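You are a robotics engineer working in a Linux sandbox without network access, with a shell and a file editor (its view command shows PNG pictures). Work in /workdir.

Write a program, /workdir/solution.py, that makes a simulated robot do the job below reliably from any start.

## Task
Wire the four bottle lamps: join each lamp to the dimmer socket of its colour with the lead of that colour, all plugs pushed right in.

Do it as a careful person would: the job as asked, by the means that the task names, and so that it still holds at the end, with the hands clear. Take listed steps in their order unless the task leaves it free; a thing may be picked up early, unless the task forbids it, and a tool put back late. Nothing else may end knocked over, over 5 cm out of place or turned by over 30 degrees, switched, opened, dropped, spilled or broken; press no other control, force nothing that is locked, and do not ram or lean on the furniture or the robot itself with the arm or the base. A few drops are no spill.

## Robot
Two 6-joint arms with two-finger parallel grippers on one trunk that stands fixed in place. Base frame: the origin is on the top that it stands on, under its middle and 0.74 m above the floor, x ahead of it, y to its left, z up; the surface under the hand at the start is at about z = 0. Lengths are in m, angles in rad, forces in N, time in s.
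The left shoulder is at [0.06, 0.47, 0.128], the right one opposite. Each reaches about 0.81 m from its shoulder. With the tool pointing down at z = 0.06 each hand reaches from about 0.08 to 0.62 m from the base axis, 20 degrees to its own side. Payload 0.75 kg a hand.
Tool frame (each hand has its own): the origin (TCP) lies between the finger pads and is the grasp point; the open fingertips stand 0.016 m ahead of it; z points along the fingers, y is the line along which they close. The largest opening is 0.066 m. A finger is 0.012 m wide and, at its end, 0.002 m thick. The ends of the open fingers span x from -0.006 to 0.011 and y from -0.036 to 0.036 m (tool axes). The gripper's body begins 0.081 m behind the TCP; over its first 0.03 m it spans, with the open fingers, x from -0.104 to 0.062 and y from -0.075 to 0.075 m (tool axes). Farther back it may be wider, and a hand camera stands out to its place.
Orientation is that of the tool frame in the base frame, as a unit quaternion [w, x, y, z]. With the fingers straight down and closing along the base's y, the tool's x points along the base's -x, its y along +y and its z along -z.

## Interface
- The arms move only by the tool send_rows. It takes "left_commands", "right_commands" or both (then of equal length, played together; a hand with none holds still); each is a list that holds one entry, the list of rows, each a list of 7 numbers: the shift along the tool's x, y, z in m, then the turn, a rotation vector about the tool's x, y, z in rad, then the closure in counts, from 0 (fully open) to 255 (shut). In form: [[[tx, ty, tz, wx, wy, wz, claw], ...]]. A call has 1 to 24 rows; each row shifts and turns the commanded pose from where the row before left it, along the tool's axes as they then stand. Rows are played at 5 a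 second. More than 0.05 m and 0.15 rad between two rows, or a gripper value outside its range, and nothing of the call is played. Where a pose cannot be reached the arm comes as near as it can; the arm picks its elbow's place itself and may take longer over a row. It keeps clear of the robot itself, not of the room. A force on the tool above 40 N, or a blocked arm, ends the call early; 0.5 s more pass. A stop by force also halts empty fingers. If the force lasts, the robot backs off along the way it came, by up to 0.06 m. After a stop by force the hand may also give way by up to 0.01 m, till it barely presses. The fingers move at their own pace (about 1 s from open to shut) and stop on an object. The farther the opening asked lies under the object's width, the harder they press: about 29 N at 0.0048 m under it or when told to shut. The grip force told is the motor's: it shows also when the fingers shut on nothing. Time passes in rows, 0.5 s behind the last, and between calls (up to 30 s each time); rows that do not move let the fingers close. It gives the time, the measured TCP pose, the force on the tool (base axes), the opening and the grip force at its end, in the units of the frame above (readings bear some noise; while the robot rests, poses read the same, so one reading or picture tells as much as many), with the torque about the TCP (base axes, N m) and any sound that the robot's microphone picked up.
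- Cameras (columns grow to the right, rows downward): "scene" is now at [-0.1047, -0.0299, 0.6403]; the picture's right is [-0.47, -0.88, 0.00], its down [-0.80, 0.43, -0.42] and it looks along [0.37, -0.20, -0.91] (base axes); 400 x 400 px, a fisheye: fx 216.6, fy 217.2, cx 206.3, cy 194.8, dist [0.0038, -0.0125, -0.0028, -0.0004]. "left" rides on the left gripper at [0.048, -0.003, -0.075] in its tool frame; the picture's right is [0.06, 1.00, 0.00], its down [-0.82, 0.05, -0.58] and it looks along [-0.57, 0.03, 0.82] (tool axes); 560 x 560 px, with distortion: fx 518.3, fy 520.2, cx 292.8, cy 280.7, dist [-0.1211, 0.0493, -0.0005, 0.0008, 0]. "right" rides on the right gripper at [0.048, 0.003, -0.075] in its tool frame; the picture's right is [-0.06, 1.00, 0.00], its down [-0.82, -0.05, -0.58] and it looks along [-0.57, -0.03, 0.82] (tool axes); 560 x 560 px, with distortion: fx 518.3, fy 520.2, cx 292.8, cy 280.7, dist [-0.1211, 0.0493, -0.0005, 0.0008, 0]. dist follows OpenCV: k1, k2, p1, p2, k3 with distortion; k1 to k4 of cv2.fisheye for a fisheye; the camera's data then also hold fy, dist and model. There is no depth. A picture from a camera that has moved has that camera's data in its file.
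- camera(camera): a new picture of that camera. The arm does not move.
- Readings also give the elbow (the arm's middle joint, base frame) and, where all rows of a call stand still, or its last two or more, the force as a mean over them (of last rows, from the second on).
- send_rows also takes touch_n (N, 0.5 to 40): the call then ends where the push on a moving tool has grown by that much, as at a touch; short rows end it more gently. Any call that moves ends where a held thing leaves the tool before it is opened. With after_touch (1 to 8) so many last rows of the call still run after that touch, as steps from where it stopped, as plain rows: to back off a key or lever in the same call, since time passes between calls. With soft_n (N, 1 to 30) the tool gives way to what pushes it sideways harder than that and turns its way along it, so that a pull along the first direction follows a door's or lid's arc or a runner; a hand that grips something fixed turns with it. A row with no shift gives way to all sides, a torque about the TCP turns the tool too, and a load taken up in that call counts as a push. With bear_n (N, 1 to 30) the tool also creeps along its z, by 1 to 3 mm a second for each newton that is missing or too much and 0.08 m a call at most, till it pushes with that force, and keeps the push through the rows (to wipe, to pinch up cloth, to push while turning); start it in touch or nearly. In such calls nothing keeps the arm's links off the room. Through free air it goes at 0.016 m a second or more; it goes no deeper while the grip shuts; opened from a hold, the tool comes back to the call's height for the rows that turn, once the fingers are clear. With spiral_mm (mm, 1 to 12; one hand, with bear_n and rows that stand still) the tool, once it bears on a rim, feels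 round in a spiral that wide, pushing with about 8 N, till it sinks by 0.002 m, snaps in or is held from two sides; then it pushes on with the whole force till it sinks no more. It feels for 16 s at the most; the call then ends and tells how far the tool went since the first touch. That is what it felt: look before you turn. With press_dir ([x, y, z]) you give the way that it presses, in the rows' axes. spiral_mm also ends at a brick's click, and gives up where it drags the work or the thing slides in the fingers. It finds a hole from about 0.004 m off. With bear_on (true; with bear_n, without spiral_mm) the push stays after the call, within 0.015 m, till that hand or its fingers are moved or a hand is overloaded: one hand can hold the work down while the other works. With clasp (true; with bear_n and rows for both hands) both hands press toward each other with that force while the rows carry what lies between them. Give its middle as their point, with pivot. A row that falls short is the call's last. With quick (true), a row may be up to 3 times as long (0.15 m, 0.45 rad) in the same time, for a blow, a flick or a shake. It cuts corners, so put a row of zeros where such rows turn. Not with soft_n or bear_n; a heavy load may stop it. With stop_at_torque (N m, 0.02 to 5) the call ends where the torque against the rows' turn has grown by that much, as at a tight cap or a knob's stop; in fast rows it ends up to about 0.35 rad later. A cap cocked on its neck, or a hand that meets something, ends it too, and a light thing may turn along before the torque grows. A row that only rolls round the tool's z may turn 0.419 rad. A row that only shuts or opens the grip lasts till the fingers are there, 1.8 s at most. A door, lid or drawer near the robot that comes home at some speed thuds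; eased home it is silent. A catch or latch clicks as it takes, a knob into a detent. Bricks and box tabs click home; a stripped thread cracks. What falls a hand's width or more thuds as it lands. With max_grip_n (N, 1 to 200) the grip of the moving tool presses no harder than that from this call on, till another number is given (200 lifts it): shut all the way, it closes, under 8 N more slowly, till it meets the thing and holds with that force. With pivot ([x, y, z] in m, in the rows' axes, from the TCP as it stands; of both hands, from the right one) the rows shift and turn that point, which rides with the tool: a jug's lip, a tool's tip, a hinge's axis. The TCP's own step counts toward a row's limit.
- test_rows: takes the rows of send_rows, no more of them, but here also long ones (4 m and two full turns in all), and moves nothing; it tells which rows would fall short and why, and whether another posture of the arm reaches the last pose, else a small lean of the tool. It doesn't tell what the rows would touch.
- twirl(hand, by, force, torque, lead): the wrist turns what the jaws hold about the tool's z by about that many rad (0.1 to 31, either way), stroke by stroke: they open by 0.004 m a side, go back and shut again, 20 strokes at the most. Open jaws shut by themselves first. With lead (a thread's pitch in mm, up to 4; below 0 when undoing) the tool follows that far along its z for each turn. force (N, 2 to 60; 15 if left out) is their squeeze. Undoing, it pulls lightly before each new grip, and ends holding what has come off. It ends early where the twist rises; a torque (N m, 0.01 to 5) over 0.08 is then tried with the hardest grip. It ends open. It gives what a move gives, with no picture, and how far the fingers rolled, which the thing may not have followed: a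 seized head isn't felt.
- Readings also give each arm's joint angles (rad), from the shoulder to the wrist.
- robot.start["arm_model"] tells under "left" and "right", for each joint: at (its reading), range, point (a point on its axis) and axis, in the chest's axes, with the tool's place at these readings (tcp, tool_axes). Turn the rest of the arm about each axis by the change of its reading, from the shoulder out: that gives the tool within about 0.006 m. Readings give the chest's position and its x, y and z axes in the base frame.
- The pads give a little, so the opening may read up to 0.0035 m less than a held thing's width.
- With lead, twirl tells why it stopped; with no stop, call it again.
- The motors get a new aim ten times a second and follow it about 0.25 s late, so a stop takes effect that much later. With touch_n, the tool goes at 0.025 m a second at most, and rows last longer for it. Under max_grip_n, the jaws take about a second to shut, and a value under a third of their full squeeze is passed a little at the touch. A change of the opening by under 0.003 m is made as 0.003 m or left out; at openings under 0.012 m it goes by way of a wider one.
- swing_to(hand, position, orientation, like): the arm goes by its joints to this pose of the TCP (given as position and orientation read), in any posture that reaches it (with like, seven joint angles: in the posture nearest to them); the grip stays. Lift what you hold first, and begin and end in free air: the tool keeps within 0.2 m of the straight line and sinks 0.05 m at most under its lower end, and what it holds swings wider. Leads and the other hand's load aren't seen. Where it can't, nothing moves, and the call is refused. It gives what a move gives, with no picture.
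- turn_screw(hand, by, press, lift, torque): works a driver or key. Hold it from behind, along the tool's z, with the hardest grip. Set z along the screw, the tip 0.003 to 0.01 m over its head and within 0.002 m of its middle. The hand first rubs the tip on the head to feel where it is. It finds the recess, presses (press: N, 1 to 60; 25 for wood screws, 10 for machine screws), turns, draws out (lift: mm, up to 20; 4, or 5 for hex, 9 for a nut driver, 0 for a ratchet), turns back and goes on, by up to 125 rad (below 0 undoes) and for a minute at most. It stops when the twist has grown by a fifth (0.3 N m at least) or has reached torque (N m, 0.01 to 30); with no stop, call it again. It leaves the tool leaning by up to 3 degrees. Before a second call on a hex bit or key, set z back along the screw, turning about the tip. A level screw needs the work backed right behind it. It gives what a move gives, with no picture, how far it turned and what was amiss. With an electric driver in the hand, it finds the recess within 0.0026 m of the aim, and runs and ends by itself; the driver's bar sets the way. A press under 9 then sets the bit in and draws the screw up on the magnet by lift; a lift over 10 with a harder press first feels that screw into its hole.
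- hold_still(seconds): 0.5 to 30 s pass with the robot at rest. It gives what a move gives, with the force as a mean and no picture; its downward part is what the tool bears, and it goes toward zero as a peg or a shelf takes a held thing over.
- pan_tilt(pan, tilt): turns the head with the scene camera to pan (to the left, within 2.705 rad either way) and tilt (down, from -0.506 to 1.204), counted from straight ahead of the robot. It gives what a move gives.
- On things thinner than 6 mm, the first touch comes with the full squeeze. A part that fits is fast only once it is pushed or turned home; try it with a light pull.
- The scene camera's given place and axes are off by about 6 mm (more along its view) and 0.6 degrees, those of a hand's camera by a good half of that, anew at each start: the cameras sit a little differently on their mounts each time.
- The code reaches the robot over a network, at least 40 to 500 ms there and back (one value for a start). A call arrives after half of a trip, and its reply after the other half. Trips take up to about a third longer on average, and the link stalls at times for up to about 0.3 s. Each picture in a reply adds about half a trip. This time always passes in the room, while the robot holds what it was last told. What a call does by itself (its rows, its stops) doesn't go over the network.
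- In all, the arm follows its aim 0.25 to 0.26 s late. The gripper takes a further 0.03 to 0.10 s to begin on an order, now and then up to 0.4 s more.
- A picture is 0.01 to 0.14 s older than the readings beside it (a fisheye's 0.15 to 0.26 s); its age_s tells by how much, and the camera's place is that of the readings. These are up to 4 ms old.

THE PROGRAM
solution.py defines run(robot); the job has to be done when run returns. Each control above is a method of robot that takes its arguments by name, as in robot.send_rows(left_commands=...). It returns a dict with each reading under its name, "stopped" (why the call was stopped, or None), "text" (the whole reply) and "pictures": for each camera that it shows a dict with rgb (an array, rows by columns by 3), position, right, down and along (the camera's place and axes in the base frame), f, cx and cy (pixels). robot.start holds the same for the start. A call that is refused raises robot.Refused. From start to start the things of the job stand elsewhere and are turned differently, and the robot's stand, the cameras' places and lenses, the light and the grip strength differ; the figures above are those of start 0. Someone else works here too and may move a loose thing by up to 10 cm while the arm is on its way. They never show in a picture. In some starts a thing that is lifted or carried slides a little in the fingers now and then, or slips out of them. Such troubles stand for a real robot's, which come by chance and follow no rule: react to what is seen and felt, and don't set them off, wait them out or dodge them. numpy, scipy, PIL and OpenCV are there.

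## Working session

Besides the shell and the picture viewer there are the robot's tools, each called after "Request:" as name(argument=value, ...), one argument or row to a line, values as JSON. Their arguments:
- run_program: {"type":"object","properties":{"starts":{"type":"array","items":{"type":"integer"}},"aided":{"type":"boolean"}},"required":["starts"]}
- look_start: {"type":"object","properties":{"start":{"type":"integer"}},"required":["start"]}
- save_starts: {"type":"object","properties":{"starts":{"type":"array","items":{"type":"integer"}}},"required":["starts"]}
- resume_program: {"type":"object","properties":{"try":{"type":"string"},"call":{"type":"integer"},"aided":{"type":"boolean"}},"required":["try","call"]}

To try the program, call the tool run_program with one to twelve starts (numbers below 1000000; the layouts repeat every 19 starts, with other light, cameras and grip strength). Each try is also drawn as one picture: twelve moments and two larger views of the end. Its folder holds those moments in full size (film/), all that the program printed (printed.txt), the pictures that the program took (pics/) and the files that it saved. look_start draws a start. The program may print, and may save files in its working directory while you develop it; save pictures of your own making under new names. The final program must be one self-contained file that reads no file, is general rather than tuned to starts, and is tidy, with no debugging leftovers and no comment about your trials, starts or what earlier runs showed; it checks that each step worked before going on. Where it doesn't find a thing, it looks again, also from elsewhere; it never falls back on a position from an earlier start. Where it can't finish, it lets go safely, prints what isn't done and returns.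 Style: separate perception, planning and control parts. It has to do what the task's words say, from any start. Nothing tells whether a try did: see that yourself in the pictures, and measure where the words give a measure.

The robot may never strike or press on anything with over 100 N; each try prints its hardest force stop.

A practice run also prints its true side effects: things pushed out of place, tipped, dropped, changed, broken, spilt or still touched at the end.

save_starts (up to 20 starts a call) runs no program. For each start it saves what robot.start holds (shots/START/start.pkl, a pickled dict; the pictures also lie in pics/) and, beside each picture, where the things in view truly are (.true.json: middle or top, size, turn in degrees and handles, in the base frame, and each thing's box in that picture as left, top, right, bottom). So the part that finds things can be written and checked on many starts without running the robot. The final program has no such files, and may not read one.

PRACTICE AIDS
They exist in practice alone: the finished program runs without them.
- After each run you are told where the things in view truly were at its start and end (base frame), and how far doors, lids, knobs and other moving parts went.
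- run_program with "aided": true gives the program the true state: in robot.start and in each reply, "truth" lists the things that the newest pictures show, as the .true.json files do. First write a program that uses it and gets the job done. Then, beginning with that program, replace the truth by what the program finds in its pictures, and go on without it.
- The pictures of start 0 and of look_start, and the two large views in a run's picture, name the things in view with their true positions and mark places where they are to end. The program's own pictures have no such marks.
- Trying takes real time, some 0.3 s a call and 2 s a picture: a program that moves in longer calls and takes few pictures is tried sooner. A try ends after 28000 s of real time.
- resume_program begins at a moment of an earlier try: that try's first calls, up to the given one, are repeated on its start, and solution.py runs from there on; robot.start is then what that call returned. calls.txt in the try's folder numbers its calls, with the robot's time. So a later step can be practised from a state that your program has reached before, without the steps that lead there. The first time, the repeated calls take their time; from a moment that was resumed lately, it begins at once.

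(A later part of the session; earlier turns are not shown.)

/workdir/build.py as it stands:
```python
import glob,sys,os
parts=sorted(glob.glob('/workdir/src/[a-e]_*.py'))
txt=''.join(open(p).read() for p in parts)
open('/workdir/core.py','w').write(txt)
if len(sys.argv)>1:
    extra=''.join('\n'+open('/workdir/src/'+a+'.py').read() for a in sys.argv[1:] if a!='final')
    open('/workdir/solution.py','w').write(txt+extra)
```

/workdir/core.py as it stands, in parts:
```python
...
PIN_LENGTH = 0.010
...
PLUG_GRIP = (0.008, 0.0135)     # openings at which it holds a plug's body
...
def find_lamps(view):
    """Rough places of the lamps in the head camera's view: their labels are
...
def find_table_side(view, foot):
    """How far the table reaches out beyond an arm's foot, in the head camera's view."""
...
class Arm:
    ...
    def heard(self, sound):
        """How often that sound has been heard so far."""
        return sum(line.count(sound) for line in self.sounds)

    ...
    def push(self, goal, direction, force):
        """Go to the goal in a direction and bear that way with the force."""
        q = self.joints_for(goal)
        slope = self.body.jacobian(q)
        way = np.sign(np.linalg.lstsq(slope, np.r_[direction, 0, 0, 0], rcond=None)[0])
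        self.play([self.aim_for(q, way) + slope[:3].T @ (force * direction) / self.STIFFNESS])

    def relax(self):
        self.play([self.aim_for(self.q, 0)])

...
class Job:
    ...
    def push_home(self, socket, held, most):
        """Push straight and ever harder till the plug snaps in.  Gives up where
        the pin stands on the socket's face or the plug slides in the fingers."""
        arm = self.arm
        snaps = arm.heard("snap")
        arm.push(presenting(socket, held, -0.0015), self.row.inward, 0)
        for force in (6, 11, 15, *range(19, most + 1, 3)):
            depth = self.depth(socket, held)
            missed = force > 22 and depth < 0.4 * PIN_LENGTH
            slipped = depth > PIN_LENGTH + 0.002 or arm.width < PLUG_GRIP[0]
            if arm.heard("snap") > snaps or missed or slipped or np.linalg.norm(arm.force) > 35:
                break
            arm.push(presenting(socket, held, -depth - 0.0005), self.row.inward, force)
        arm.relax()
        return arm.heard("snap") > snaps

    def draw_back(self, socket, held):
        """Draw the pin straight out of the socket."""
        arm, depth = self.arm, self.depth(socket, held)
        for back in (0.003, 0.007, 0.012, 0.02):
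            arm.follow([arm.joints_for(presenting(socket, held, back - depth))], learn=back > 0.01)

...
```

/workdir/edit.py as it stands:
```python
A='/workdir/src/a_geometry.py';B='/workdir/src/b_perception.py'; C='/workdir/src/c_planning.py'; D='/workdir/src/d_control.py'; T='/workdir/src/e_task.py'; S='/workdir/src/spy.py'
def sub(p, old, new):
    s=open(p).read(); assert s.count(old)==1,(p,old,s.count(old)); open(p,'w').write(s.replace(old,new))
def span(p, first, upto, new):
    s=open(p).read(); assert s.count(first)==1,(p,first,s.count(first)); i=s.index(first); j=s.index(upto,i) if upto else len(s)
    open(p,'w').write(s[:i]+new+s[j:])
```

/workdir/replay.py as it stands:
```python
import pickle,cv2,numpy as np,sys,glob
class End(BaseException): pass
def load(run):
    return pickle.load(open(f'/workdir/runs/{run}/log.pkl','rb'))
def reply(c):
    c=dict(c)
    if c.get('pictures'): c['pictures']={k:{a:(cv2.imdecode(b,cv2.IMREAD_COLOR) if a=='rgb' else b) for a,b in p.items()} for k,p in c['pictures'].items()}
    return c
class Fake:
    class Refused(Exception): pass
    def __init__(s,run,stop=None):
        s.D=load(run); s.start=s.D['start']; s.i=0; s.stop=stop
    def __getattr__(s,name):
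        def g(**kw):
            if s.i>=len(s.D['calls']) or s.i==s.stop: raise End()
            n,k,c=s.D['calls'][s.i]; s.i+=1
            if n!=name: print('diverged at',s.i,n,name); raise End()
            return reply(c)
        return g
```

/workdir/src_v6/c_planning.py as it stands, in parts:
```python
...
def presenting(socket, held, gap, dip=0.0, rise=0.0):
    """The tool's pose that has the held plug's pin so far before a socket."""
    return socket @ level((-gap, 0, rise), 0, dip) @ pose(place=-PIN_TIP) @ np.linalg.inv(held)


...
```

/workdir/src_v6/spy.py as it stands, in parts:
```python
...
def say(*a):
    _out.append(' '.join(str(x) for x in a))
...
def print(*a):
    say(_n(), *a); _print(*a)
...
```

```bash
cd /workdir && cat tr.sh; ./tr.sh 024 'setback|gave|FAIL|DRAW|None|NO STEP|cpu|not done|Error|ARM|sockets 8'; grep -n -B6 -A12 "setback" runs/024_start30031/trace.txt | cut -c1-220
```

```text
#!/bin/bash
# tr.sh N [pattern]: traces of run number N
for r in /workdir/runs/$1_*; do echo "== $(basename $r)"; grep -v '^  sockets' $r/trace.txt | grep -E "${2:-.}" | cut -c1-190; done
== 024_start20001
[436] sockets 8 p:0.2 y:-0.1 p:-0.4 y:-1.3 g:-1.4 b:0.1 b:-0.4 g:-0.9 []
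cpu 45 s; sounds []
== 024_start20006
[509] sockets 8 p:1.3 y:0.3 p:0.8 y:-0.5 g:-0.7 b:-0.4 b:-0.2 g:-0.4 []
cpu 55 s; sounds []
== 024_start30000
[495] sockets 8 p:-2.5 y:0.1 p:0.6 y:-0.7 g:0.4 b:-0.4 b:0.6 g:-0.7 []
cpu 55 s; sounds []
== 024_start30006
[458] sockets 8 p:0.3 y:0.3 p:0.1 y:-0.2 g:-0.1 b:0.1 b:-0.6 g:-1.7 []
cpu 49 s; sounds []
== 024_start30009
[464] sockets 8 p:-0.2 y:0.4 p:-0.6 y:0.5 g:-0.3 b:-0.4 b:-0.8 g:-1.2 []
cpu 51 s; sounds []
== 024_start30019
[505] sockets 8 p:0.4 p:0.4 y:-0.2 y:0.7 g:-0.3 b:0.4 b:0.2 g:-0.7 []
cpu 55 s; sounds []
== 024_start30022
  [73] push FAIL roll 0 [-2.3 -0.1  0.2] -> [ 1.   3.3 -0.1] 6 9 16 19 24 24
[571] sockets 8 p:1.8 y:0.1 p:-0.6 y:-1.2 g:-0.1 b:-0.4 b:0.2 g:-0.6 []
cpu 63 s; sounds []
== 024_start30026
[443] sockets 8 p:0.4 y:0.7 p:1.4 y:-0.3 g:-0.3 b:-0.4 b:-0.1 g:-0.2 []
cpu 48 s; sounds []
== 024_start30028
[498] sockets 8 p:-0.7 y:0.9 p:0.1 y:0.7 g:-0.4 b:0.4 b:-0.7 g:-0.6 []
cpu 55 s; sounds []
== 024_start30031
[464] ARM stopped in row 1 (right hand): the force on the tool passed its limit at 40 N (the readings are from
[464] setback: stopped in row 1 (right hand): the force on the tool passed its limit at 40 N (the readings are from after the stop); the commanded pose is now the measured one
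[539] sockets 8 p:0.3 y:-0.8 y:0.1 p:-0.6 g:0.4 b:0.2 g:-1.0 b:-0.4 []
cpu 60 s; sounds [(466, 'pop')]
== 024_start30032
[505] sockets 8 p:-0.2 y:0.4 p:0.6 y:-0.5 g:-0.6 b:1.1 g:-0.7 b:0.4 []
cpu 55 s; sounds []
== 024_start30036
  [75] push FAIL roll 0 [-1.3 -0.8 -0.9] -> [12.1  0.5  3.3] 7 9 19 24 26 27 28
[83] setback: the blue plug sits too badly in the fingers for its lamp
[585] sockets 8 p:0.2 y:0.6 p:0.1 y:0.3 g:-0.4 b:0.6 b:0.1 g:-2.0 []
cpu 68 s; sounds []
61-[439] ends gl(360,-457,-47) under:
62-  STEP green lamp plug run 0.00 open 26 tilt 40 flip 0 cost 0.00 turn 0 [-2.  0.] [ 360.5 -456.8]
63-  [444] refind [ 0.  -0.3  0.3] dip 0
64-  [448] took w 10.3 f 33 fz 6 miss [ 0.5 -2.2 -1.2]
65-  [454] held [-0.4 -0.3  0.6] [-1.   0.9] q0.73
66-[464] ARM stopped in row 1 (right hand): the force on the tool passed its limit at 40 N (the readings are from
67:[464] setback: stopped in row 1 (right hand): the force on the tool passed its limit at 40 N (the readings are from after the stop); the commanded pose is now the measured one
68-[491] sockets 7 p:0.3 y:-0.7 y:0.1 p:-0.2 g:0.4 b:-0.3 b:-0.4 []
69-[491] ends gl(360,-458,-47) under:
70-  STEP green lamp plug run 0.00 open 26 tilt 40 flip 0 cost 0.00 turn 0 [-2.  0.] [ 360.  -458.4]
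71-  [496] refind [-0.1  0.2  0.2] dip 1
72-  [502] took w 10.6 f 33 fz -0 miss [-1.7 -1.  -1.6]
73-  [508] held [ 0.4 -0.3  0.5] [-4.7  0.2] q0.73
74-  [519] push OK roll 24 [-2.5 -0.6 -0.6] -> [12.6 -0.4  2. ] 7 11 14 23 22
75-[539] sockets 8 p:0.3 y:-0.8 y:0.1 p:-0.6 g:0.4 b:0.2 g:-1.0 b:-0.4 []
76-[541] All four lamps are wired to the dimmer.
77-cpu 60 s; sounds [(466, 'pop')]
```

View /workdir/runs/024_start30031/film.png

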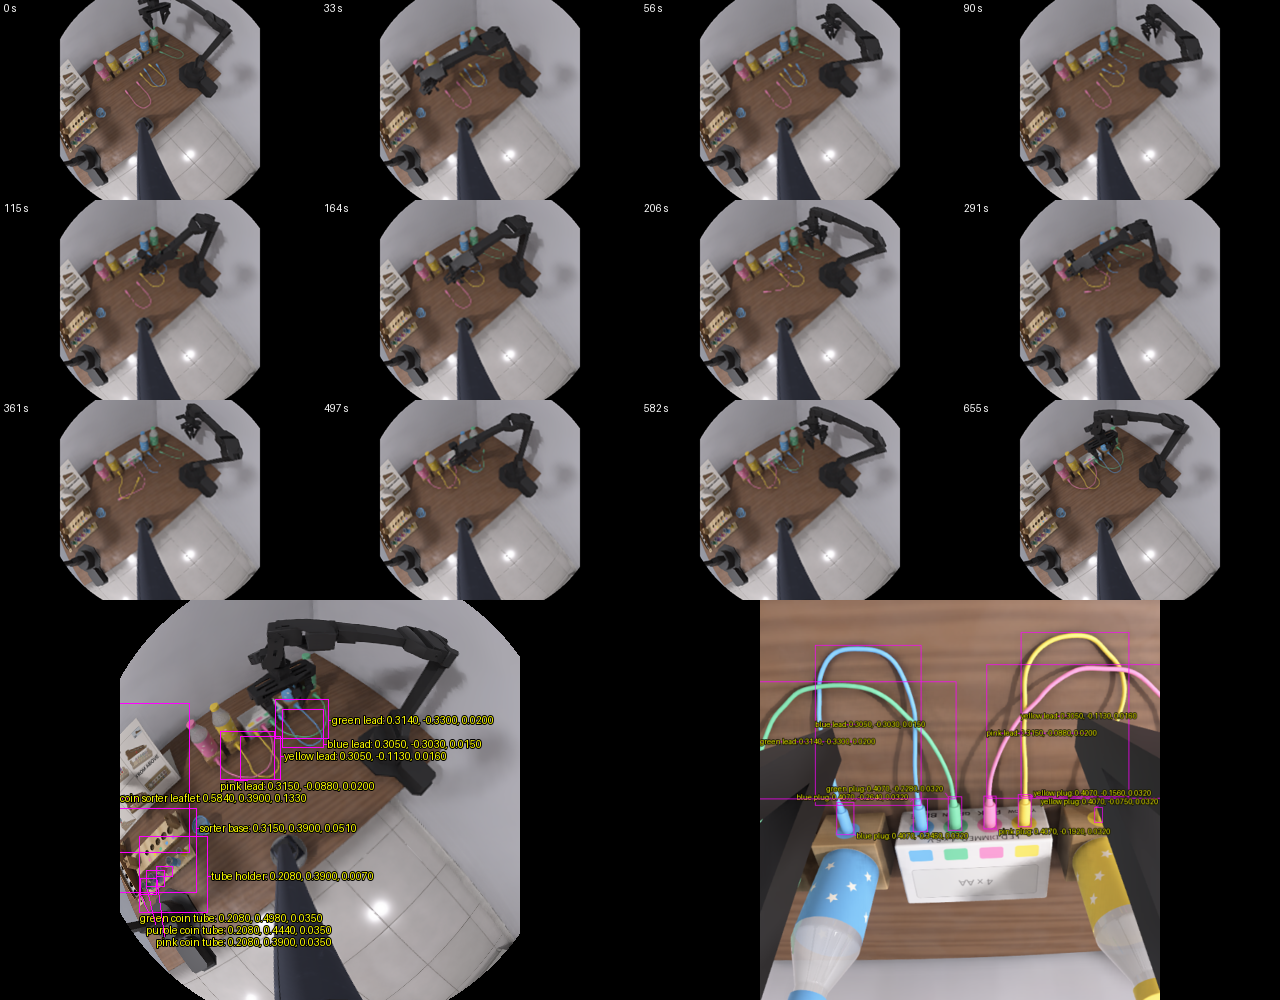

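```bash
cd /workdir && python3 - <<'EOF'
import replay,numpy as np
np.set_printoptions(precision=1,suppress=True)
D=replay.load('024_start30031')
for a,b in ((455,468),(510,521)):
  for i in range(a,b):
    n,k,c=D['calls'][i-1]
    if 'right_position' in c: print(i,n,np.array(c['right_position'])*1000,np.array(c['right_force']),'%.1f'%(c['right_gripper_width']*1000),[l for l in c['text'].splitlines() if l.startswith(('heard','stopped'))], np.array(k['right_commands'][0][-1][:3])*1000 if 'right_commands' in k else '')
  print()
EOF
grep -h "push" runs/02[4]_*/trace.txt runs/01[678]_*/trace.txt | grep -E "roll [1-9]" | cut -c1-120
```

```text
455 send_rows [ 354.  -413.6   42.3] [ 0.2 -0.1  2.7] 10.3 [] [0.3 0.1 0.8]
456 send_rows [ 361.1 -414.2   42.9] [-6.9 -0.9  0.3] 10.3 [] [-13.2  -1.2   4.6]
457 send_rows [ 366.5 -413.4   41.8] [-6.8 -0.9  1.7] 10.3 [] [-4.3 -0.2  4.2]
458 send_rows [ 372.1 -413.6   42.4] [-7.8 -1.   0.9] 10.3 [] [-4.5 -0.9  3.2]
459 send_rows [ 376.7 -413.6   42.4] [-6.3 -3.1  1.1] 10.3 [] [-3.  -0.5  2.4]
460 send_rows [ 378.4 -414.    42.8] [-11.5  -4.4  -0.7] 10.3 [] [-6.  -0.1  0.2]
461 send_rows [ 380.7 -414.    42.9] [-15.9  -3.1   0.3] 10.3 [] [-5.6 -0.1  0.7]
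462 send_rows [ 384.8 -413.8   43.6] [-18.3  -3.5  -0.9] 10.3 [] [-5.1 -0.2  1.1]
463 send_rows [ 386.7 -414.1   43.4] [-38.4  -3.    6. ] 10.3 ['heard: snap'] [-6.4 -0.4  2.3]
464 send_rows [ 386.8 -413.6   42.9] [-0.8  0.2  2.8] 10.3 ['stopped in row 1 (right hand): the force on the tool passed its limit at 40 N (the readings are from after the stop); the commanded pose is now the measured one'] [14.  -0.7 -1.5]
466 send_rows [ 362.  -415.3   43. ] [ 8.4  0.9 -2.4] 10.3 ['heard: pop'] [ 0.3  0.  -0.3]

510 send_rows [ 356.  -446.9   38.4] [2.1 2.  3. ] 10.6 [] [ 0.2 -0.2  0.4]
511 send_rows [ 362.7 -447.3   38.9] [-7.8  1.1  0.9] 10.6 [] [-13.2   2.    3.5]
512 send_rows [ 369.2 -446.7   39.6] [-6.7  0.6  1.9] 10.6 [] [-5.6 -0.4  3.3]
513 send_rows [ 373.4 -447.6   38.4] [-6.2  3.4  0.8] 10.6 [] [-3.8 -0.5  2.8]
514 send_rows [ 378.3 -447.6   40. ] [-7.4  0.5  1.3] 10.6 [] [-3.6  0.4  1.8]
515 send_rows [ 380.  -448.3   40.3] [-11.4   1.5  -0.1] 10.6 [] [-6.5  0.1 -0. ]
516 send_rows [ 382.5 -448.3   40.2] [-14.4   1.5  -1.1] 10.6 [] [-5.8  0.1  0.3]
517 send_rows [ 384.9 -448.2   40.3] [-23.   -0.6   0.4] 10.6 [] [-5.8  0.1  1.1]
518 send_rows [ 388.9 -448.8   41. ] [-22.5   3.   -3.4] 10.6 ['heard: snap'] [-5.5  0.1  0.9]
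519 send_rows [ 388.9 -448.8   41. ] [ 2.5  0.6 -4.4] 10.6 [] [13.2 -0.6 -0.6]
520 send_rows [ 387.4 -448.4   40.3] [-1.   1.6 -0.4] 21.7 [] [0. 0. 0.]

  [198] push OK roll 24 [-1.9 -0.3  0.8] -> [12.   0.1 -0.9] 4 9 15 18 14 21
  [376] push OK roll 24 [-1.  -0.5  0.8] -> [11.7 -0.6  0.5] 7 10 15 22 25
  [287] push OK roll 24 [-1.4  0.1 -0.1] -> [11.7  0.2  0.2] 7 11 15 18 25
  [519] push OK roll 24 [-2.5 -0.6 -0.6] -> [12.6 -0.4  2. ] 7 11 14 23 22
  [242] push OK roll 24 [-2.2  0.7 -0.8] -> [12.7 -0.2  1.9] 9 9 14 18 22 32
  [298] push OK roll 24 [-1.  -0.8  1.1] -> [12.1  0.1  1.3] 8 10 13 21 23 31
  [182] push OK roll 24 [-1.9  1.4 -0. ] -> [10.1  0.3  0.2] 4 7 9 13 18 14
  [284] push OK roll 24 [-1.9  1.6  0.3] -> [11.9 -0.2 -0.1] 5 9 11 16 12
  [533] push FAIL roll 24 [-2.4  1.   0.5] -> [12.4  0.1  4. ] 8 12 19 23 27
  [553] push FAIL roll 24 [-1.3 -0.1  0.7] -> [14.1  0.1  5.1] 6 10 15 23 24 35
```

```bash
cd /workdir && for s in 30022 30036; do head -24 runs/024_start$s/trace.txt | cut -c1-200; done; python3 - <<'EOF'
import replay,numpy as np
np.set_printoptions(precision=1,suppress=True)
for r,a,b in (('024_start30022',60,90),('024_start30036',60,83)):
  D=replay.load(r)
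  for i in range(a,b):
    n,k,c=D['calls'][i-1]
    if 'right_position' in c: print(i,n,np.array(c['right_position'])*1000,np.array(c['right_force']),'%.1f'%(c['right_gripper_width']*1000),[l for l in c['text'].splitlines() if l.startswith(('heard','stopped'))], np.array(k['right_commands'][0][-1][:3])*1000 if 'right_commands' in k else '')
  print()
EOF
```

```text
[30] cal [-0.   -0.11 -0.13 -3.61  0.03  0.32] [ 0.2 -2.1  4.1] [ 0.24 -0.1  -0.08]
  sockets pl -0.0,225.5 yl -0.0,135.1 pd -0.0,17.8 yd -0.1,53.9 gd -0.1,-18.2 bd 0.1,-54.2 bl 0.3,-135.3 gl -0.2,-225.3
[48] sockets 0  []
[48] ends pd(332,-62,-19) pl(364,28,-19) yd(326,-286,-12) yl(345,-192,-12) gl(397,-542,14) gd(376,-449,14) bl(337,-323,-5) bd(345,-228,-5) under:
  STEP pink lamp plug run 0.00 open 26 tilt 40 flip 0 cost 0.00 turn 0 [-2.  0.] [363.8  28.2]
  [53] refind [-1.  -0.5  0.7] dip 0
  [56] took w 10.1 f 33 fz 7 miss [-0.8 -0.4 -0.9]
  [62] held [ 0.6 -0.1  0.6] [-0.8 -0. ] q0.75
  [73] push FAIL roll 0 [-2.3 -0.1  0.2] -> [ 1.   3.3 -0.1] 6 9 16 19 24 24
  [79] held [-0.2 -0.   0.1] [ 0.  -0.2] q0.77
  [92] push OK roll 0 [-2.3 -0.7  0.3] -> [10.2 -0.4 -0.6] 4 6 12 17 18 22 28 27
[113] sockets 1 p:1.8 []
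[113] ends pd(337,-71,-10) yd(326,-286,-12) yl(345,-192,-12) gl(398,-542,14) gd(376,-449,14) bl(337,-324,-5) bd(345,-228,-5) under:
  STEP yellow lamp plug run 0.00 open 26 tilt 40 flip 0 cost 0.00 turn 0 [-2.  0.] [ 345.4 -191.6]
  [118] refind [-0.4 -0.5  0.5] dip 1
  [122] took w 10.5 f 33 fz 0 miss [-0.4  0.1 -1.2]
  [128] held [ 0.2 -0.   0.3] [-0.6  0.6] q0.77
  [140] push OK roll 0 [-2.   0.2  0.5] -> [11.1  0.2  0.7] 7 9 11 14 19 14 24
[161] sockets 2 p:1.8 y:0.4 []
[161] ends pd(337,-71,-10) yd(328,-283,-43) gl(397,-542,13) gd(376,-449,14) bl(337,-323,-4) bd(345,-228,-5) under: pd
  STEP pink dimmer MOVE run 0.05 open 18 tilt 15 flip 0 cost 0.00 turn 0 [0. 0.] [288.  -60.5] -> [ 306.9 -118.6]
  [169] took w 2.4 f 33 fz 8 miss [-0.3 -0.8 -0.3]
[192] sockets 2 p:1.3 y:0.4 []
[192] ends pd(338,-83,7) yd(329,-283,-44) gl(398,-542,14) gd(376,-449,13) bl(337,-323,-5) bd(345,-228,-5) under: pd
[32] cal [ 0.   -0.11  0.55 -5.4  -1.92  0.12] [-2.1 -0.2  2. ] [-0.19 -0.18 -0.1 ]
  sockets pl 0.1,225.8 yl -0.1,134.9 pd 0.0,17.6 yd -0.2,53.5 gd 0.0,-18.4 bl 0.2,-135.3 bd -0.1,-54.3 gl -0.1,-225.4
[50] sockets 0  []
[50] ends pd(418,-56,16) pl(393,37,16) yd(293,-273,-19) yl(325,-182,-19) gl(353,-387,-9) gd(369,-293,-10) bl(383,-433,-3) bd(388,-337,-2) under: yd
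  STEP blue lamp plug run 0.00 open 30 tilt 40 flip 0 cost 0.10 turn -12 [-2.  0.] [ 383.  -432.7]
  [55] refind [-0.7  0.3  0.3] dip 1
  [58] took w 10.4 f 22 fz 4 miss [-0.9 -1.  -0.3]
  [63] held [-0.2 -0.  -0.4] [-1.2 -0.2] q0.81
  [75] push FAIL roll 0 [-1.3 -0.8 -0.9] -> [12.1  0.5  3.3] 7 9 19 24 26 27 28
  [81] held [-4.9  0.2 -3.2] [-9.1 -1.6] q0.73
  [83] held [-5.5  0.1 -2.8] [-8.4 -1.5] q0.75
[83] setback: the blue plug sits too badly in the fingers for its lamp
[108] sockets 0  []
[108] ends pd(418,-55,15) pl(394,38,16) yd(293,-273,-18) yl(325,-182,-19) gl(354,-387,-9) gd(369,-292,-9) bl(379,-431,-16) bd(376,-333,-19) under: yd
  STEP yellow lamp plug run 0.00 open 26 tilt 40 flip 0 cost 0.00 turn 0 [-2.  0.] [ 325.5 -182. ]
  [113] refind [-1.7 -0.8  0.8] dip 1
  [118] took w 10.4 f 22 fz 0 miss [ 0.2 -0.  -0.5]
  [124] held [ 0.3 -0.1 -0.1] [-1.  -0.4] q0.81
  [135] push OK roll 0 [-2.3  0.8 -0.3] -> [9.9 0.1 1. ] 8 7 12 15 15 22
[156] sockets 1 y:-0.1 []
[156] ends pd(418,-56,16) pl(394,38,16) yd(299,-266,-53) gl(354,-387,-10) gd(369,-293,-9) bl(379,-431,-17) bd(377,-333,-19) under: yd
  STEP pink dimmer MOVE run 0.20 open 18 tilt 30 flip 1 cost 0.02 turn 0 [0. 0.] [243.8 -49.8] -> [192.   36.9]
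  [167] took w 2.6 f 22 fz 1 miss [-1.8 -0.9 -2.3]
[190] sockets 1 y:0.1 []
60 send_rows [347.3  10.5  75.5] [ 5.7 15.7 -0.8] 10.1 [] [-0.2 -0.4 -0.2]
61 send_rows [348.9  10.9  55.3] [1.  3.2 3.3] 10.1 [] [ 0.3 -0.1  1. ]
63 send_rows [369.5   4.9  36.8] [1.4 2.4 3. ] 10.1 [] [-0.3 -0.2  0.9]
64 send_rows [376.6   6.3  38.4] [ -5.  -11.9   1.3] 10.1 [] [-12.6   4.1   1.8]
65 send_rows [383.2   6.6  38.8] [ -5.5 -11.6   0.1] 10.1 [] [-4.2  0.4  3.8]
66 send_rows [387.3   6.2  37.9] [ -5.  -11.9   1.6] 10.1 [] [-3.4 -0.2  3.2]
67 send_rows [390.9   9.2  37.9] [ -6.6 -12.5  -0.1] 10.1 [] [-3.1  1.2  2.2]
68 send_rows [391.    9.3  37.6] [-9.3 -6.2  3. ] 10.1 [] [-8.4 -3.9  3.2]
69 send_rows [391.1   9.4  37.7] [-16.3 -11.6   3.9] 10.1 [] [-6.9 -3.3  2.7]
70 send_rows [391.1   9.4  37.7] [-19.6  -8.4   4.3] 10.1 [] [-5.5 -2.7  2.2]
71 send_rows [391.2   9.5  37.7] [-24.6 -15.9   1. ] 10.1 [] [-5.5 -2.7  2.2]
72 send_rows [391.2   9.6  37.7] [-25.1 -10.4   4. ] 10.1 [] [-4.2 -2.   1.7]
73 send_rows [390.8   9.8  38.3] [-4.4 -6.1 -0.8] 10.1 [] [ 25.7  17.5 -21.3]
74 send_rows [388.9   7.7  35.4] [ 6.6 14.8 -1.8] 10.1 [] [ -1.7  -2.  -10.7]
75 send_rows [385.3   6.9  36.6] [ 5.7 13.7 -3.2] 10.1 [] [ 3.4 -0.8 -2.2]
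76 send_rows [379.4   7.3  36.5] [ 3.6  6.4 -4.5] 10.1 [] [ 4.2 -0.2 -2.8]
77 send_rows [371.1   7.8  37.2] [ 5.6 13.2 -3.5] 10.1 [] [ 6.7 -0.9 -5.5]
78 send_rows [348.4  10.8  55.4] [ -6.8 -11.9  -1. ] 10.1 [] [ 0.5  0.1 -0.8]
80 send_rows [370.4   4.5  36.2] [0.6 2.2 4. ] 10.1 [] [-0.3 -0.2  0.9]
81 send_rows [375.6   7.7  37.9] [-3.3 -7.9  1.4] 10.1 [] [-12.4   4.3   1.2]
82 send_rows [383.    6.1  38.5] [ -5.9 -11.    2.1] 10.1 [] [-5.1 -0.6  4.1]
83 send_rows [387.5   5.9  38.1] [ -4.9 -10.6   1.6] 10.1 [] [-3.7  0.5  3.2]
84 send_rows [390.6   7.4  37.2] [ -5.1 -11.2   0.3] 10.1 [] [-2.9  0.6  2.4]
85 send_rows [392.7   7.   36.8] [-6.7 -5.   1.5] 10.5 [] [-8.  -3.9  3. ]
86 send_rows [394.8   6.5  36.8] [-13.2  -9.5   2.9] 10.5 [] [-8.6 -3.3  3.9]
87 send_rows [395.2   6.6  37. ] [-17.5 -11.1  -0.1] 10.5 [] [-7.2 -2.6  3.3]
88 send_rows [395.8   6.7  37.1] [-19.2  -9.2   1.2] 10.5 [] [-5.8 -2.7  2.4]
89 send_rows [396.1   6.7  37.1] [-23.1 -10.8   0.4] 10.5 [] [-4.6 -2.   2. ]

60 send_rows [ 372.2 -431.7   67. ] [ 0.2 -1.3 -5.8] 10.4 [] [-0.5  0.1 -0.8]
61 send_rows [ 345.7 -350.2   74.7] [-5.7 -4.  -2.1] 10.4 [] [ 0.7  1.9 -0.4]
62 send_rows [ 346.6 -353.9   53.2] [0.2 1.1 3.9] 10.4 [] [ 0.2 -0.2  1. ]
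64 send_rows [ 375.1 -361.2   42.3] [ 1.2 -1.1  3. ] 10.4 [] [-0.8 -0.7  0.8]
65 send_rows [ 379.9 -364.4   43.3] [-6.8 -1.5  1.5] 10.4 [] [-12.6   1.8   3.4]
66 send_rows [ 388.3 -364.3   42.9] [-6.6 -2.   0.7] 10.4 [] [-5.   1.   4.5]
67 send_rows [ 392.9 -365.1   41.9] [-6.2 -2.7  1.7] 10.4 [] [-3.2  0.6  2.6]
68 send_rows [ 395.5 -363.8   42.8] [-7.6 -3.4  1.4] 10.4 [] [-2.6  1.   1.3]
69 send_rows [ 398.  -363.6   43.6] [-9.4 -4.1  2.1] 10.4 [] [-5.1  0.7 -0.3]
70 send_rows [ 399.1 -363.6   43.9] [-19.1  -2.4   1.7] 10.4 [] [-6.   0.8  1.1]
71 send_rows [ 399.6 -363.4   44. ] [-24.2  -4.3   1.5] 10.4 [] [-4.1  0.5  0.4]
72 send_rows [ 400.9 -363.4   44.4] [-26.4  -3.8  -0.3] 10.7 [] [-3.6  0.4 -0. ]
73 send_rows [ 402.8 -363.7   45. ] [-27.5  -3.6  -2.1] 10.7 [] [-3.4  0.4  0.5]
74 send_rows [ 405.5 -363.5   45.5] [-28.7  -4.9  -1. ] 10.7 [] [-3.9  0.4  0.9]
75 send_rows [ 406.  -363.8   45.7] [ 1.8 -0.4 -2.7] 10.4 [] [16.  -1.4 -2.8]
76 send_rows [ 402.9 -364.5   42.9] [2.4 2.7 4.2] 10.4 [] [11.3 -3.2  4.5]
77 send_rows [ 398.7 -364.3   44.7] [ 6.9  1.7 -4.6] 10.7 [] [-4.7  0.7 -9.6]
78 send_rows [ 393.3 -363.9   44.1] [ 7.4  3.2 -3.7] 10.7 [] [ 3.9 -0.6 -2.9]
79 send_rows [ 386.8 -364.3   42.6] [ 7.6  2.3 -3.9] 10.7 [] [ 6.6 -1.1 -3.5]
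80 send_rows [ 347.1 -347.9   57. ] [ 0.   0.2 -5.9] 10.7 [] [ 1.   0.3 -0.9]
82 send_rows [ 316.7 -349.    69.4] [ 7.7  2.7 -2.6] 10.7 [] [ 0.8 -0.1 -0.7]
```

```bash
cd /workdir && cat > e2.py <<'EOF'
from edit import *
span(T,'''        snaps = arm.heard("snap")
''','''    def draw_back(''','''        snaps, pops = arm.heard("snap"), arm.heard("pop")
        with suppress(Setback):     # a stop on force only ends the push
            arm.push(presenting(socket, held, -0.0015), self.row.inward, 0)
            for force in (6, 11, 15, *range(19, most + 1, 3)):
                depth = self.depth(socket, held)
                missed = force > 22 and depth < 0.4 * PIN_LENGTH
                slipped = depth > PIN_LENGTH + 0.002 or arm.width < PLUG_GRIP[0]
                if arm.heard("snap") > snaps or missed or slipped or np.linalg.norm(arm.force) > 35:
                    break
                arm.push(presenting(socket, held, -depth - 0.0005), self.row.inward, force)
            arm.relax()
        return arm.heard("snap") > snaps and arm.heard("pop") == pops

''')
EOF
python3 e2.py && cat > src/blank.py <<'EOF'
_sv = scene_view
_cnt = [0]
def scene_view(picture):
    _cnt[0] += 1
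    p = dict(picture)
    if _cnt[0] <= 2: p['rgb'] = np.zeros_like(p['rgb'])
    v = _sv(p)
    say('scene', _cnt[0], np.round(find_lamps(v), 3).tolist(), find_table_side(v, np.array([0.06, -0.47, 0])) if _cnt[0] > 2 else '')
    return v
EOF
python3 build.py dev spy blank && cat src/c_planning.py | sed -n 1,200p
```

```text
# --------------------------------------------------------------------------
# Planning
# --------------------------------------------------------------------------

WAIST_LIMIT = 1.32          # beyond this turn the arm meets the robot's own frame
ELBOW_RANGE = (0.35, 2.98)  # neither stretched nor folded onto itself
WRIST_BEND = 0.14           # a straighter wrist would whirl the forearm round
ELBOW_RADIUS = 0.045
PAD = np.array([0.002, 0.0, 0.012])     # where the fingers hold a plug
PIN_TIP = np.array([PLUG_HALF + PIN_LENGTH, 0.0, 0.0])
HOVER = 0.025               # height over a grip at which the hand looks again
RELEASE = 0.022             # opening that lets go of a plug in its socket
CARRY = 0.05                # height at which a plug passes over the others


def box_points(x, y, z, step=0.014):
    grids = [np.linspace(lo, hi, int(np.ceil((hi - lo) / step)) + 1) for lo, hi in (x, y, z)]
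    points = np.stack(np.meshgrid(*grids, indexing="ij"), -1)
    shell = np.ones(points.shape[:3], bool)
    shell[1:-1, 1:-1, 1:-1] = False
    return points[shell]


HAND_BODY = np.vstack([
    box_points((-0.03, 0.03), (-0.075, 0.075), (-0.111, -0.081)),      # finger rail
    box_points((0.03, 0.062), (-0.025, 0.025), (-0.111, -0.075)),      # camera
    box_points((-0.104, -0.03), (-0.023, 0.023), (-0.14, -0.092)),     # bracket
    box_points((-0.115, -0.104), (-0.023, 0.023), (-0.14, -0.115)),
    box_points((-0.04, 0.04), (-0.04, 0.04), (-0.24, -0.125), 0.027)])  # wrist


def finger_points(opening, held=None):
    """Points on both fingers, which are wedges, and on a plug that they hold."""
    points = []
    for back in (0.0, 0.005, 0.01, 0.017, 0.025, 0.035, 0.048, 0.062, 0.078):
        for x in np.linspace(-0.003 - 0.25 * back, 0.007 + 0.2 * back, 3):
            for y in (0.0, 0.002 + 0.42 * back):
                points += [(x, side * (opening / 2 + y), TIP_CORNER[2] - back) for side in (-1, 1)]
    if held is not None:
        points += list(apply(held, box_points((0, PIN_TIP[0]), (-0.004, 0.004), (-0.004, 0.004))))
    return np.array(points)


def gripping(frame, tilt, flip=False):
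    """The tool's pose for taking the plug or cord that has this frame, with
    the fingertips as deep as the table lets them go."""
    dip = -np.arcsin(frame[2, 0])
    yaw = yaw_of(frame[:3, 0])
    tool = tool_pose((0, 0, 0), yaw + np.pi * flip, tilt + (dip if flip else -dip))
    tips = apply(tool, [(-0.003, 0, TIP_CORNER[2]), (TIP_CORNER[0], 0, TIP_CORNER[2])])
    height = max(frame[2, 3] - PLUG_RADIUS, 0) + 0.0003 - tips[:, 2].min()
    return shifted(tool, np.r_[frame[:2, 3] - apply(tool, PAD)[:2], height])


def presenting(socket, held, gap, dip=0.0, rise=0.0):
    """The tool's pose that has the held plug's pin so far before a socket."""
    return socket @ level((-gap, 0, rise), 0, dip) @ pose(place=-PIN_TIP) @ np.linalg.inv(held)


def inspecting(socket, held):
    """Before a socket, dipped so that the plug shows against the table."""
    return presenting(socket, held, 0.045, np.radians(18), 0.004)


class Room:
    """What the hand has to keep clear of."""

    BOTTLE = ([0.0, 0.145, 0.19, 0.21], [0.032, 0.032, 0.016, 0.016])   # heights, radii
    ROW_HEIGHT = 0.066

    def __init__(self, row, foot, doubt=0.0):
        self.row, self.foot, self.doubt = row, foot, doubt
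        self.seated = []
        self.table, self.clutter = None, []

    def update(self, table, seated):
        """Small strange things count as low, wide ones as walls, and both may
        overhang.  A low thing may also stand wherever the table was not seen."""
        self.table, self.seated = table, seated
        clutter = table.clutter & (np.linalg.norm((table.places - self.foot)[..., :2], axis=2) > FOOT[0] + 0.02)
        parts = ndimage.label(clutter)[0]
        wide = (np.bincount(parts.ravel(), table.seen.ravel()) * table.CELL ** 2 > 0.007)[parts]
        low = np.minimum(table.distances(clutter & ~wide) - 0.02, table.distances(~table.seen) - 0.003)
        self.clutter = [(low, 0.065), (table.distances(clutter & wide) - 0.02, 0.3)]

    def clearance(self, points):
        """Distance of each point from the nearest thing, but for the table."""
        row = self.row
        x, y, z = within(row.frame, points).T
        outside = np.array([-x, np.maximum(row.ends[0] - y, y - row.ends[1]), z - self.ROW_HEIGHT])
        gaps = [np.linalg.norm(np.maximum(outside, 0), axis=0) + np.minimum(outside.max(0), 0)]
        radial = np.hypot(x[:, None] - row.bottles[:, 0], y[:, None] - row.bottles[:, 1]).min(1)
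        gaps.append(np.maximum(radial - np.interp(z, *self.BOTTLE), z - self.BOTTLE[0][-1]))
        for frame in self.seated:
            along, side, up = within(frame, points).T
            behind = np.maximum(-2 * PLUG_HALF - along, 0)
            gaps.append(np.linalg.norm([behind, side, up], axis=0) - PLUG_RADIUS)
        for distances, height in self.clutter:
            gaps.append(np.maximum(distances[self.table.cells(points)], z - height))
        foot = np.maximum(np.linalg.norm((points - self.foot)[:, :2], axis=1) - FOOT[0], z - FOOT[1])
        return np.minimum(np.min(gaps, 0) - self.doubt, foot + 0.008)

    def gap(self, tool, fingers):
        """The room that the hand has to spare."""
        body = apply(tool, HAND_BODY)
        return min(body[:, 2].min() - 0.011, self.clearance(body).min() - 0.005,
                   self.clearance(apply(tool, fingers)).min())

    def admits(self, tool, fingers, margin=0.004):
        return self.gap(tool, fingers) > margin


def steps(start, goal, shift, turn):
    """Poses on the straight way from start to goal, at most so far apart."""
    gap = difference(goal, start)
    count = int(np.ceil(max(np.linalg.norm(gap[:3]) / shift, np.linalg.norm(gap[3:]) / turn, 1e-6)))
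    return [between(start, goal, (k + 1) / count) for k in range(count)]


def leeway(body, q):
    """How far each joint is from the nearer end of its useful range.  The
    shoulder's ends where the elbow would swing out to the wall."""
    chain = body.chain
    low, high = chain.low + 0.04, chain.high - 0.04
    low[[0, 2, 4]] = -WAIST_LIMIT, ELBOW_RANGE[0], WRIST_BEND
    high[[0, 2]] = WAIST_LIMIT, ELBOW_RANGE[1]
    spare = np.minimum(q - low, high - q)
    to_wall = (chain.side_room - ELBOW_RADIUS) / chain.upper_arm[2] - chain.outward * np.sin(q[..., :2]).prod(-1)
    spare[..., 1] = np.minimum(spare[..., 1], to_wall)
    return spare


def in_reach(body, poses):
    """Whether the arm takes all these poses with ease."""
    return bool((leeway(body, body.posture(poses)) > [0.015, 0.02, 0.02, 0.1, 0.12, 0.1]).all())


def trace(body, q, poses, spare=0.0):
    """Joint angles for each pose in turn, or None if the arm can't follow
    with that much to spare."""
    path = body.posture(poses)
    smooth = np.abs(np.diff(np.vstack([q, path]), axis=0)) < 0.7
    roomy = leeway(body, path) > np.minimum(spare, leeway(body, q) - 0.002)
    return list(path) if (smooth & roomy).all() else None


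def passable(body, room, q, corners, fingers):
    """The joint angles at the end of a free way through these poses, or None.
    A way that begins too near to something may not come nearer."""
    start = body.tool(q)
    poses = [p for a, b in zip([start] + corners, corners) for p in steps(a, b, 0.02, 0.11)]
    path = trace(body, q, poses, 0.01)
    if path is None:
        return None
    widest = room.gap(start, fingers)
    for tool in poses:
        gap = room.gap(tool, fingers)
        if gap < min(0.004, widest - 0.003):
            return None
        widest = max(widest, gap)
    return path[-1] if gap > 0.002 else None


def route(body, room, q, goal, fingers):
    """A free way to the goal with the fewest corners: these and the joint
    angles at its end.  None if there is none."""
    row, start = room.row, body.tool(q)
    corners = [shifted(tool, up * UP - away * row.inward) for tool in (goal, start)
               for away, up in ((0.0, 0.04), (0.04, 0.04), (0.08, 0.06), (0.0, max(0.2 - tool[2, 3], 0.02)))]
    sides = np.linspace(*within(row.frame, [start[:3, 3], goal[:3, 3]])[:, 1], 5)
    corners += [tool_pose(apply(row.frame, (-0.135 - room.doubt, side, 0.12)), row.yaw, 0.0) for side in sides]
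    ways = [([], q)]
    while ways:
        way, at = ways.pop(0)
        end = passable(body, room, at, [goal], fingers)
        if end is not None:
            return way + [goal], end
        ends = [passable(body, room, at, [corner], fingers) for corner in corners]
        ways += [(way + [corner], end) for corner, end in zip(corners, ends) if end is not None]
        corners = [corner for corner, end in zip(corners, ends) if end is None]
    return None


def viewpoints(body, room, target, distance, tilts, turn=0, roll=0):
    """Tool poses from which the camera looks at the target, the best first
    (angles in degrees)."""
    options = [(abs(extra) / 15 + rank, turn + extra, tilt)
               for extra in range(-60, 61, 15) for rank, tilt in enumerate(tilts)]
    fingers = finger_points(FULL_OPENING)
    for _, yaw, tilt in sorted(options):
        tool = tool_pose((0, 0, 0), room.row.yaw + np.radians(yaw), np.radians(tilt), np.radians(roll))
        tool = shifted(tool, target - apply(tool @ body.mount, (0, 0, distance)))
        if tool[2, 3] > 0.06 and room.admits(tool, fingers, 0.015) and in_reach(body, [tool]):
            yield tool


def approach(body, room, place, held):
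    """The frame of the socket at this place, rolled about its axis so that the
    hand can push the held plug in; None if no roll will do."""
```

Request:
run_program(
  starts=[30001,30002],
)

```text
start 30001: the program ran to its end; ended at 676 s after 496 calls; force stops 0; side effects: none; picture: runs/025_start30001/film.png
truly, at the start (base frame, m): pink lead middle [0.188, -0.016, 0.003]; pink plug middle [0.275, 0.058, 0.006], turned -75.0 degrees; yellow lead middle [0.223, -0.23, 0.004]; yellow plug middle [0.322, -0.27, 0.006], turned -75.0 degrees; blue lead middle [0.189, -0.156, 0.003]; green lead middle [0.262, -0.385, 0.003]; green plug middle [0.362, -0.331, 0.006], turned -87.0 degrees; green plug middle [0.367, -0.426, 0.006], turned -87.0 degrees; coin sorter leaflet middle [0.584, 0.39, 0.133], turned -90.0 degrees; sorter base middle [0.315, 0.39, 0.051], turned -90.0 degrees; green coin tube middle [0.208, 0.498, 0.035], turned 90.0 degrees; purple coin tube middle [0.208, 0.444, 0.035], turned 90.0 degrees; pink coin tube middle [0.208, 0.39, 0.035], turned 90.0 degrees; tube holder middle [0.208, 0.39, 0.007], turned -90.0 degrees; blue coin tube middle [0.208, 0.336, 0.035], turned 90.0 degrees; yellow coin tube middle [0.208, 0.282, 0.035], turned 90.0 degrees
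truly, at the end (base frame, m): pink lead middle [0.315, -0.088, 0.021]; pink plug middle [0.407, 0.015, 0.032], turned -91.0 degrees; pink plug middle [0.407, -0.192, 0.032], turned -91.0 degrees; yellow lead middle [0.305, -0.115, 0.016]; yellow plug middle [0.407, -0.075, 0.032], turned -91.0 degrees; yellow plug middle [0.407, -0.156, 0.032], turned -90.0 degrees; blue lead middle [0.305, -0.306, 0.019]; blue plug middle [0.406, -0.264, 0.033], turned -90.0 degrees; blue plug middle [0.407, -0.345, 0.032], turned -90.0 degrees; green lead middle [0.316, -0.33, 0.017]; green plug middle [0.407, -0.228, 0.033], turned -91.0 degrees; coin sorter leaflet middle [0.584, 0.39, 0.133], turned -90.0 degrees; sorter base middle [0.315, 0.39, 0.051], turned -90.0 degrees; pink coin tube middle [0.208, 0.39, 0.035], turned 90.0 degrees; tube holder middle [0.208, 0.39, 0.007], turned -90.0 degrees; blue coin tube middle [0.208, 0.336, 0.035], turned 90.0 degrees
All four lamps are wired to the dimmer.

start 30002: the program ran to its end; ended at 466 s after 404 calls; force stops 0; side effects: none; picture: runs/025_start30002/film.png
truly, at the start (base frame, m): pink lead middle [0.168, -0.032, 0.003]; yellow lead middle [0.275, -0.045, 0.003]; blue lead middle [0.215, -0.235, 0.003]; blue plug middle [0.313, -0.177, 0.006], turned -84.0 degrees; blue plug middle [0.322, -0.273, 0.006], turned -84.0 degrees; green lead middle [0.237, -0.365, 0.003]; green plug middle [0.351, -0.357, 0.006], turned -111.0 degrees; green plug middle [0.316, -0.446, 0.006], turned -111.0 degrees; coin sorter leaflet middle [0.584, 0.44, 0.133], turned -90.0 degrees; sorter base middle [0.315, 0.44, 0.051], turned -90.0 degrees; pink coin tube middle [0.208, 0.44, 0.035], turned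 90.0 degrees; purple coin tube middle [0.208, 0.494, 0.035], turned 90.0 degrees; green coin tube middle [0.208, 0.548, 0.035], turned 90.0 degrees; blue coin tube middle [0.208, 0.386, 0.035], turned 90.0 degrees; tube holder middle [0.208, 0.44, 0.007], turned -90.0 degrees; yellow coin tube middle [0.208, 0.332, 0.035], turned 90.0 degrees
truly, at the end (base frame, m): pink lead middle [0.315, -0.038, 0.021]; pink plug middle [0.407, 0.065, 0.032], turned -90.0 degrees; pink plug middle [0.407, -0.142, 0.033], turned -90.0 degrees; yellow lead middle [0.305, -0.063, 0.016]; yellow plug middle [0.407, -0.025, 0.032], turned -91.0 degrees; yellow plug middle [0.407, -0.106, 0.032], turned -90.0 degrees; blue lead middle [0.305, -0.253, 0.017]; blue plug middle [0.407, -0.214, 0.033], turned -90.0 degrees; blue plug middle [0.407, -0.295, 0.032], turned -90.0 degrees; green lead middle [0.315, -0.28, 0.022]; green plug middle [0.407, -0.178, 0.033], turned -91.0 degrees; green plug middle [0.407, -0.385, 0.033], turned -90.0 degrees; coin sorter leaflet middle [0.584, 0.44, 0.133], turned -90.0 degrees; sorter base middle [0.315, 0.44, 0.051], turned -90.0 degrees; pink coin tube middle [0.208, 0.44, 0.035], turned 90.0 degrees; purple coin tube middle [0.208, 0.494, 0.035], turned 90.0 degrees
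All four lamps are wired to the dimmer.
```

```bash
cd /workdir && ./tr.sh 025 'scene|setback|gave|FAIL|DRAW|None|NO STEP|cpu|not done|Error|ARM|sockets 8'; python3 build.py dev spy
```

```text
== 025_start30001
scene 1 [] 
scene 2 [] 
scene 3 [[0.422, 0.016, 0.097], [0.424, -0.072, 0.097], [0.432, -0.417, 0.097], [0.429, -0.33, 0.097]] 0.20100000000000007
[494] sockets 8 p:-0.7 y:0.1 p:-0.6 y:-0.7 g:-0.4 b:-0.9 b:-0.6 g:-1.2 []
cpu 61 s; sounds []
== 025_start30002
scene 1 [] 
scene 2 [] 
scene 3 [[0.449, 0.062, 0.097], [0.449, -0.029, 0.097], [0.458, -0.384, 0.097], [0.46, -0.296, 0.097]] 0.17700000000000005
[402] sockets 8 p:0.2 y:0.1 p:-0.4 y:-0.3 g:-0.6 b:-0.9 b:-0.7 g:-1.2 []
cpu 39 s; sounds []
```

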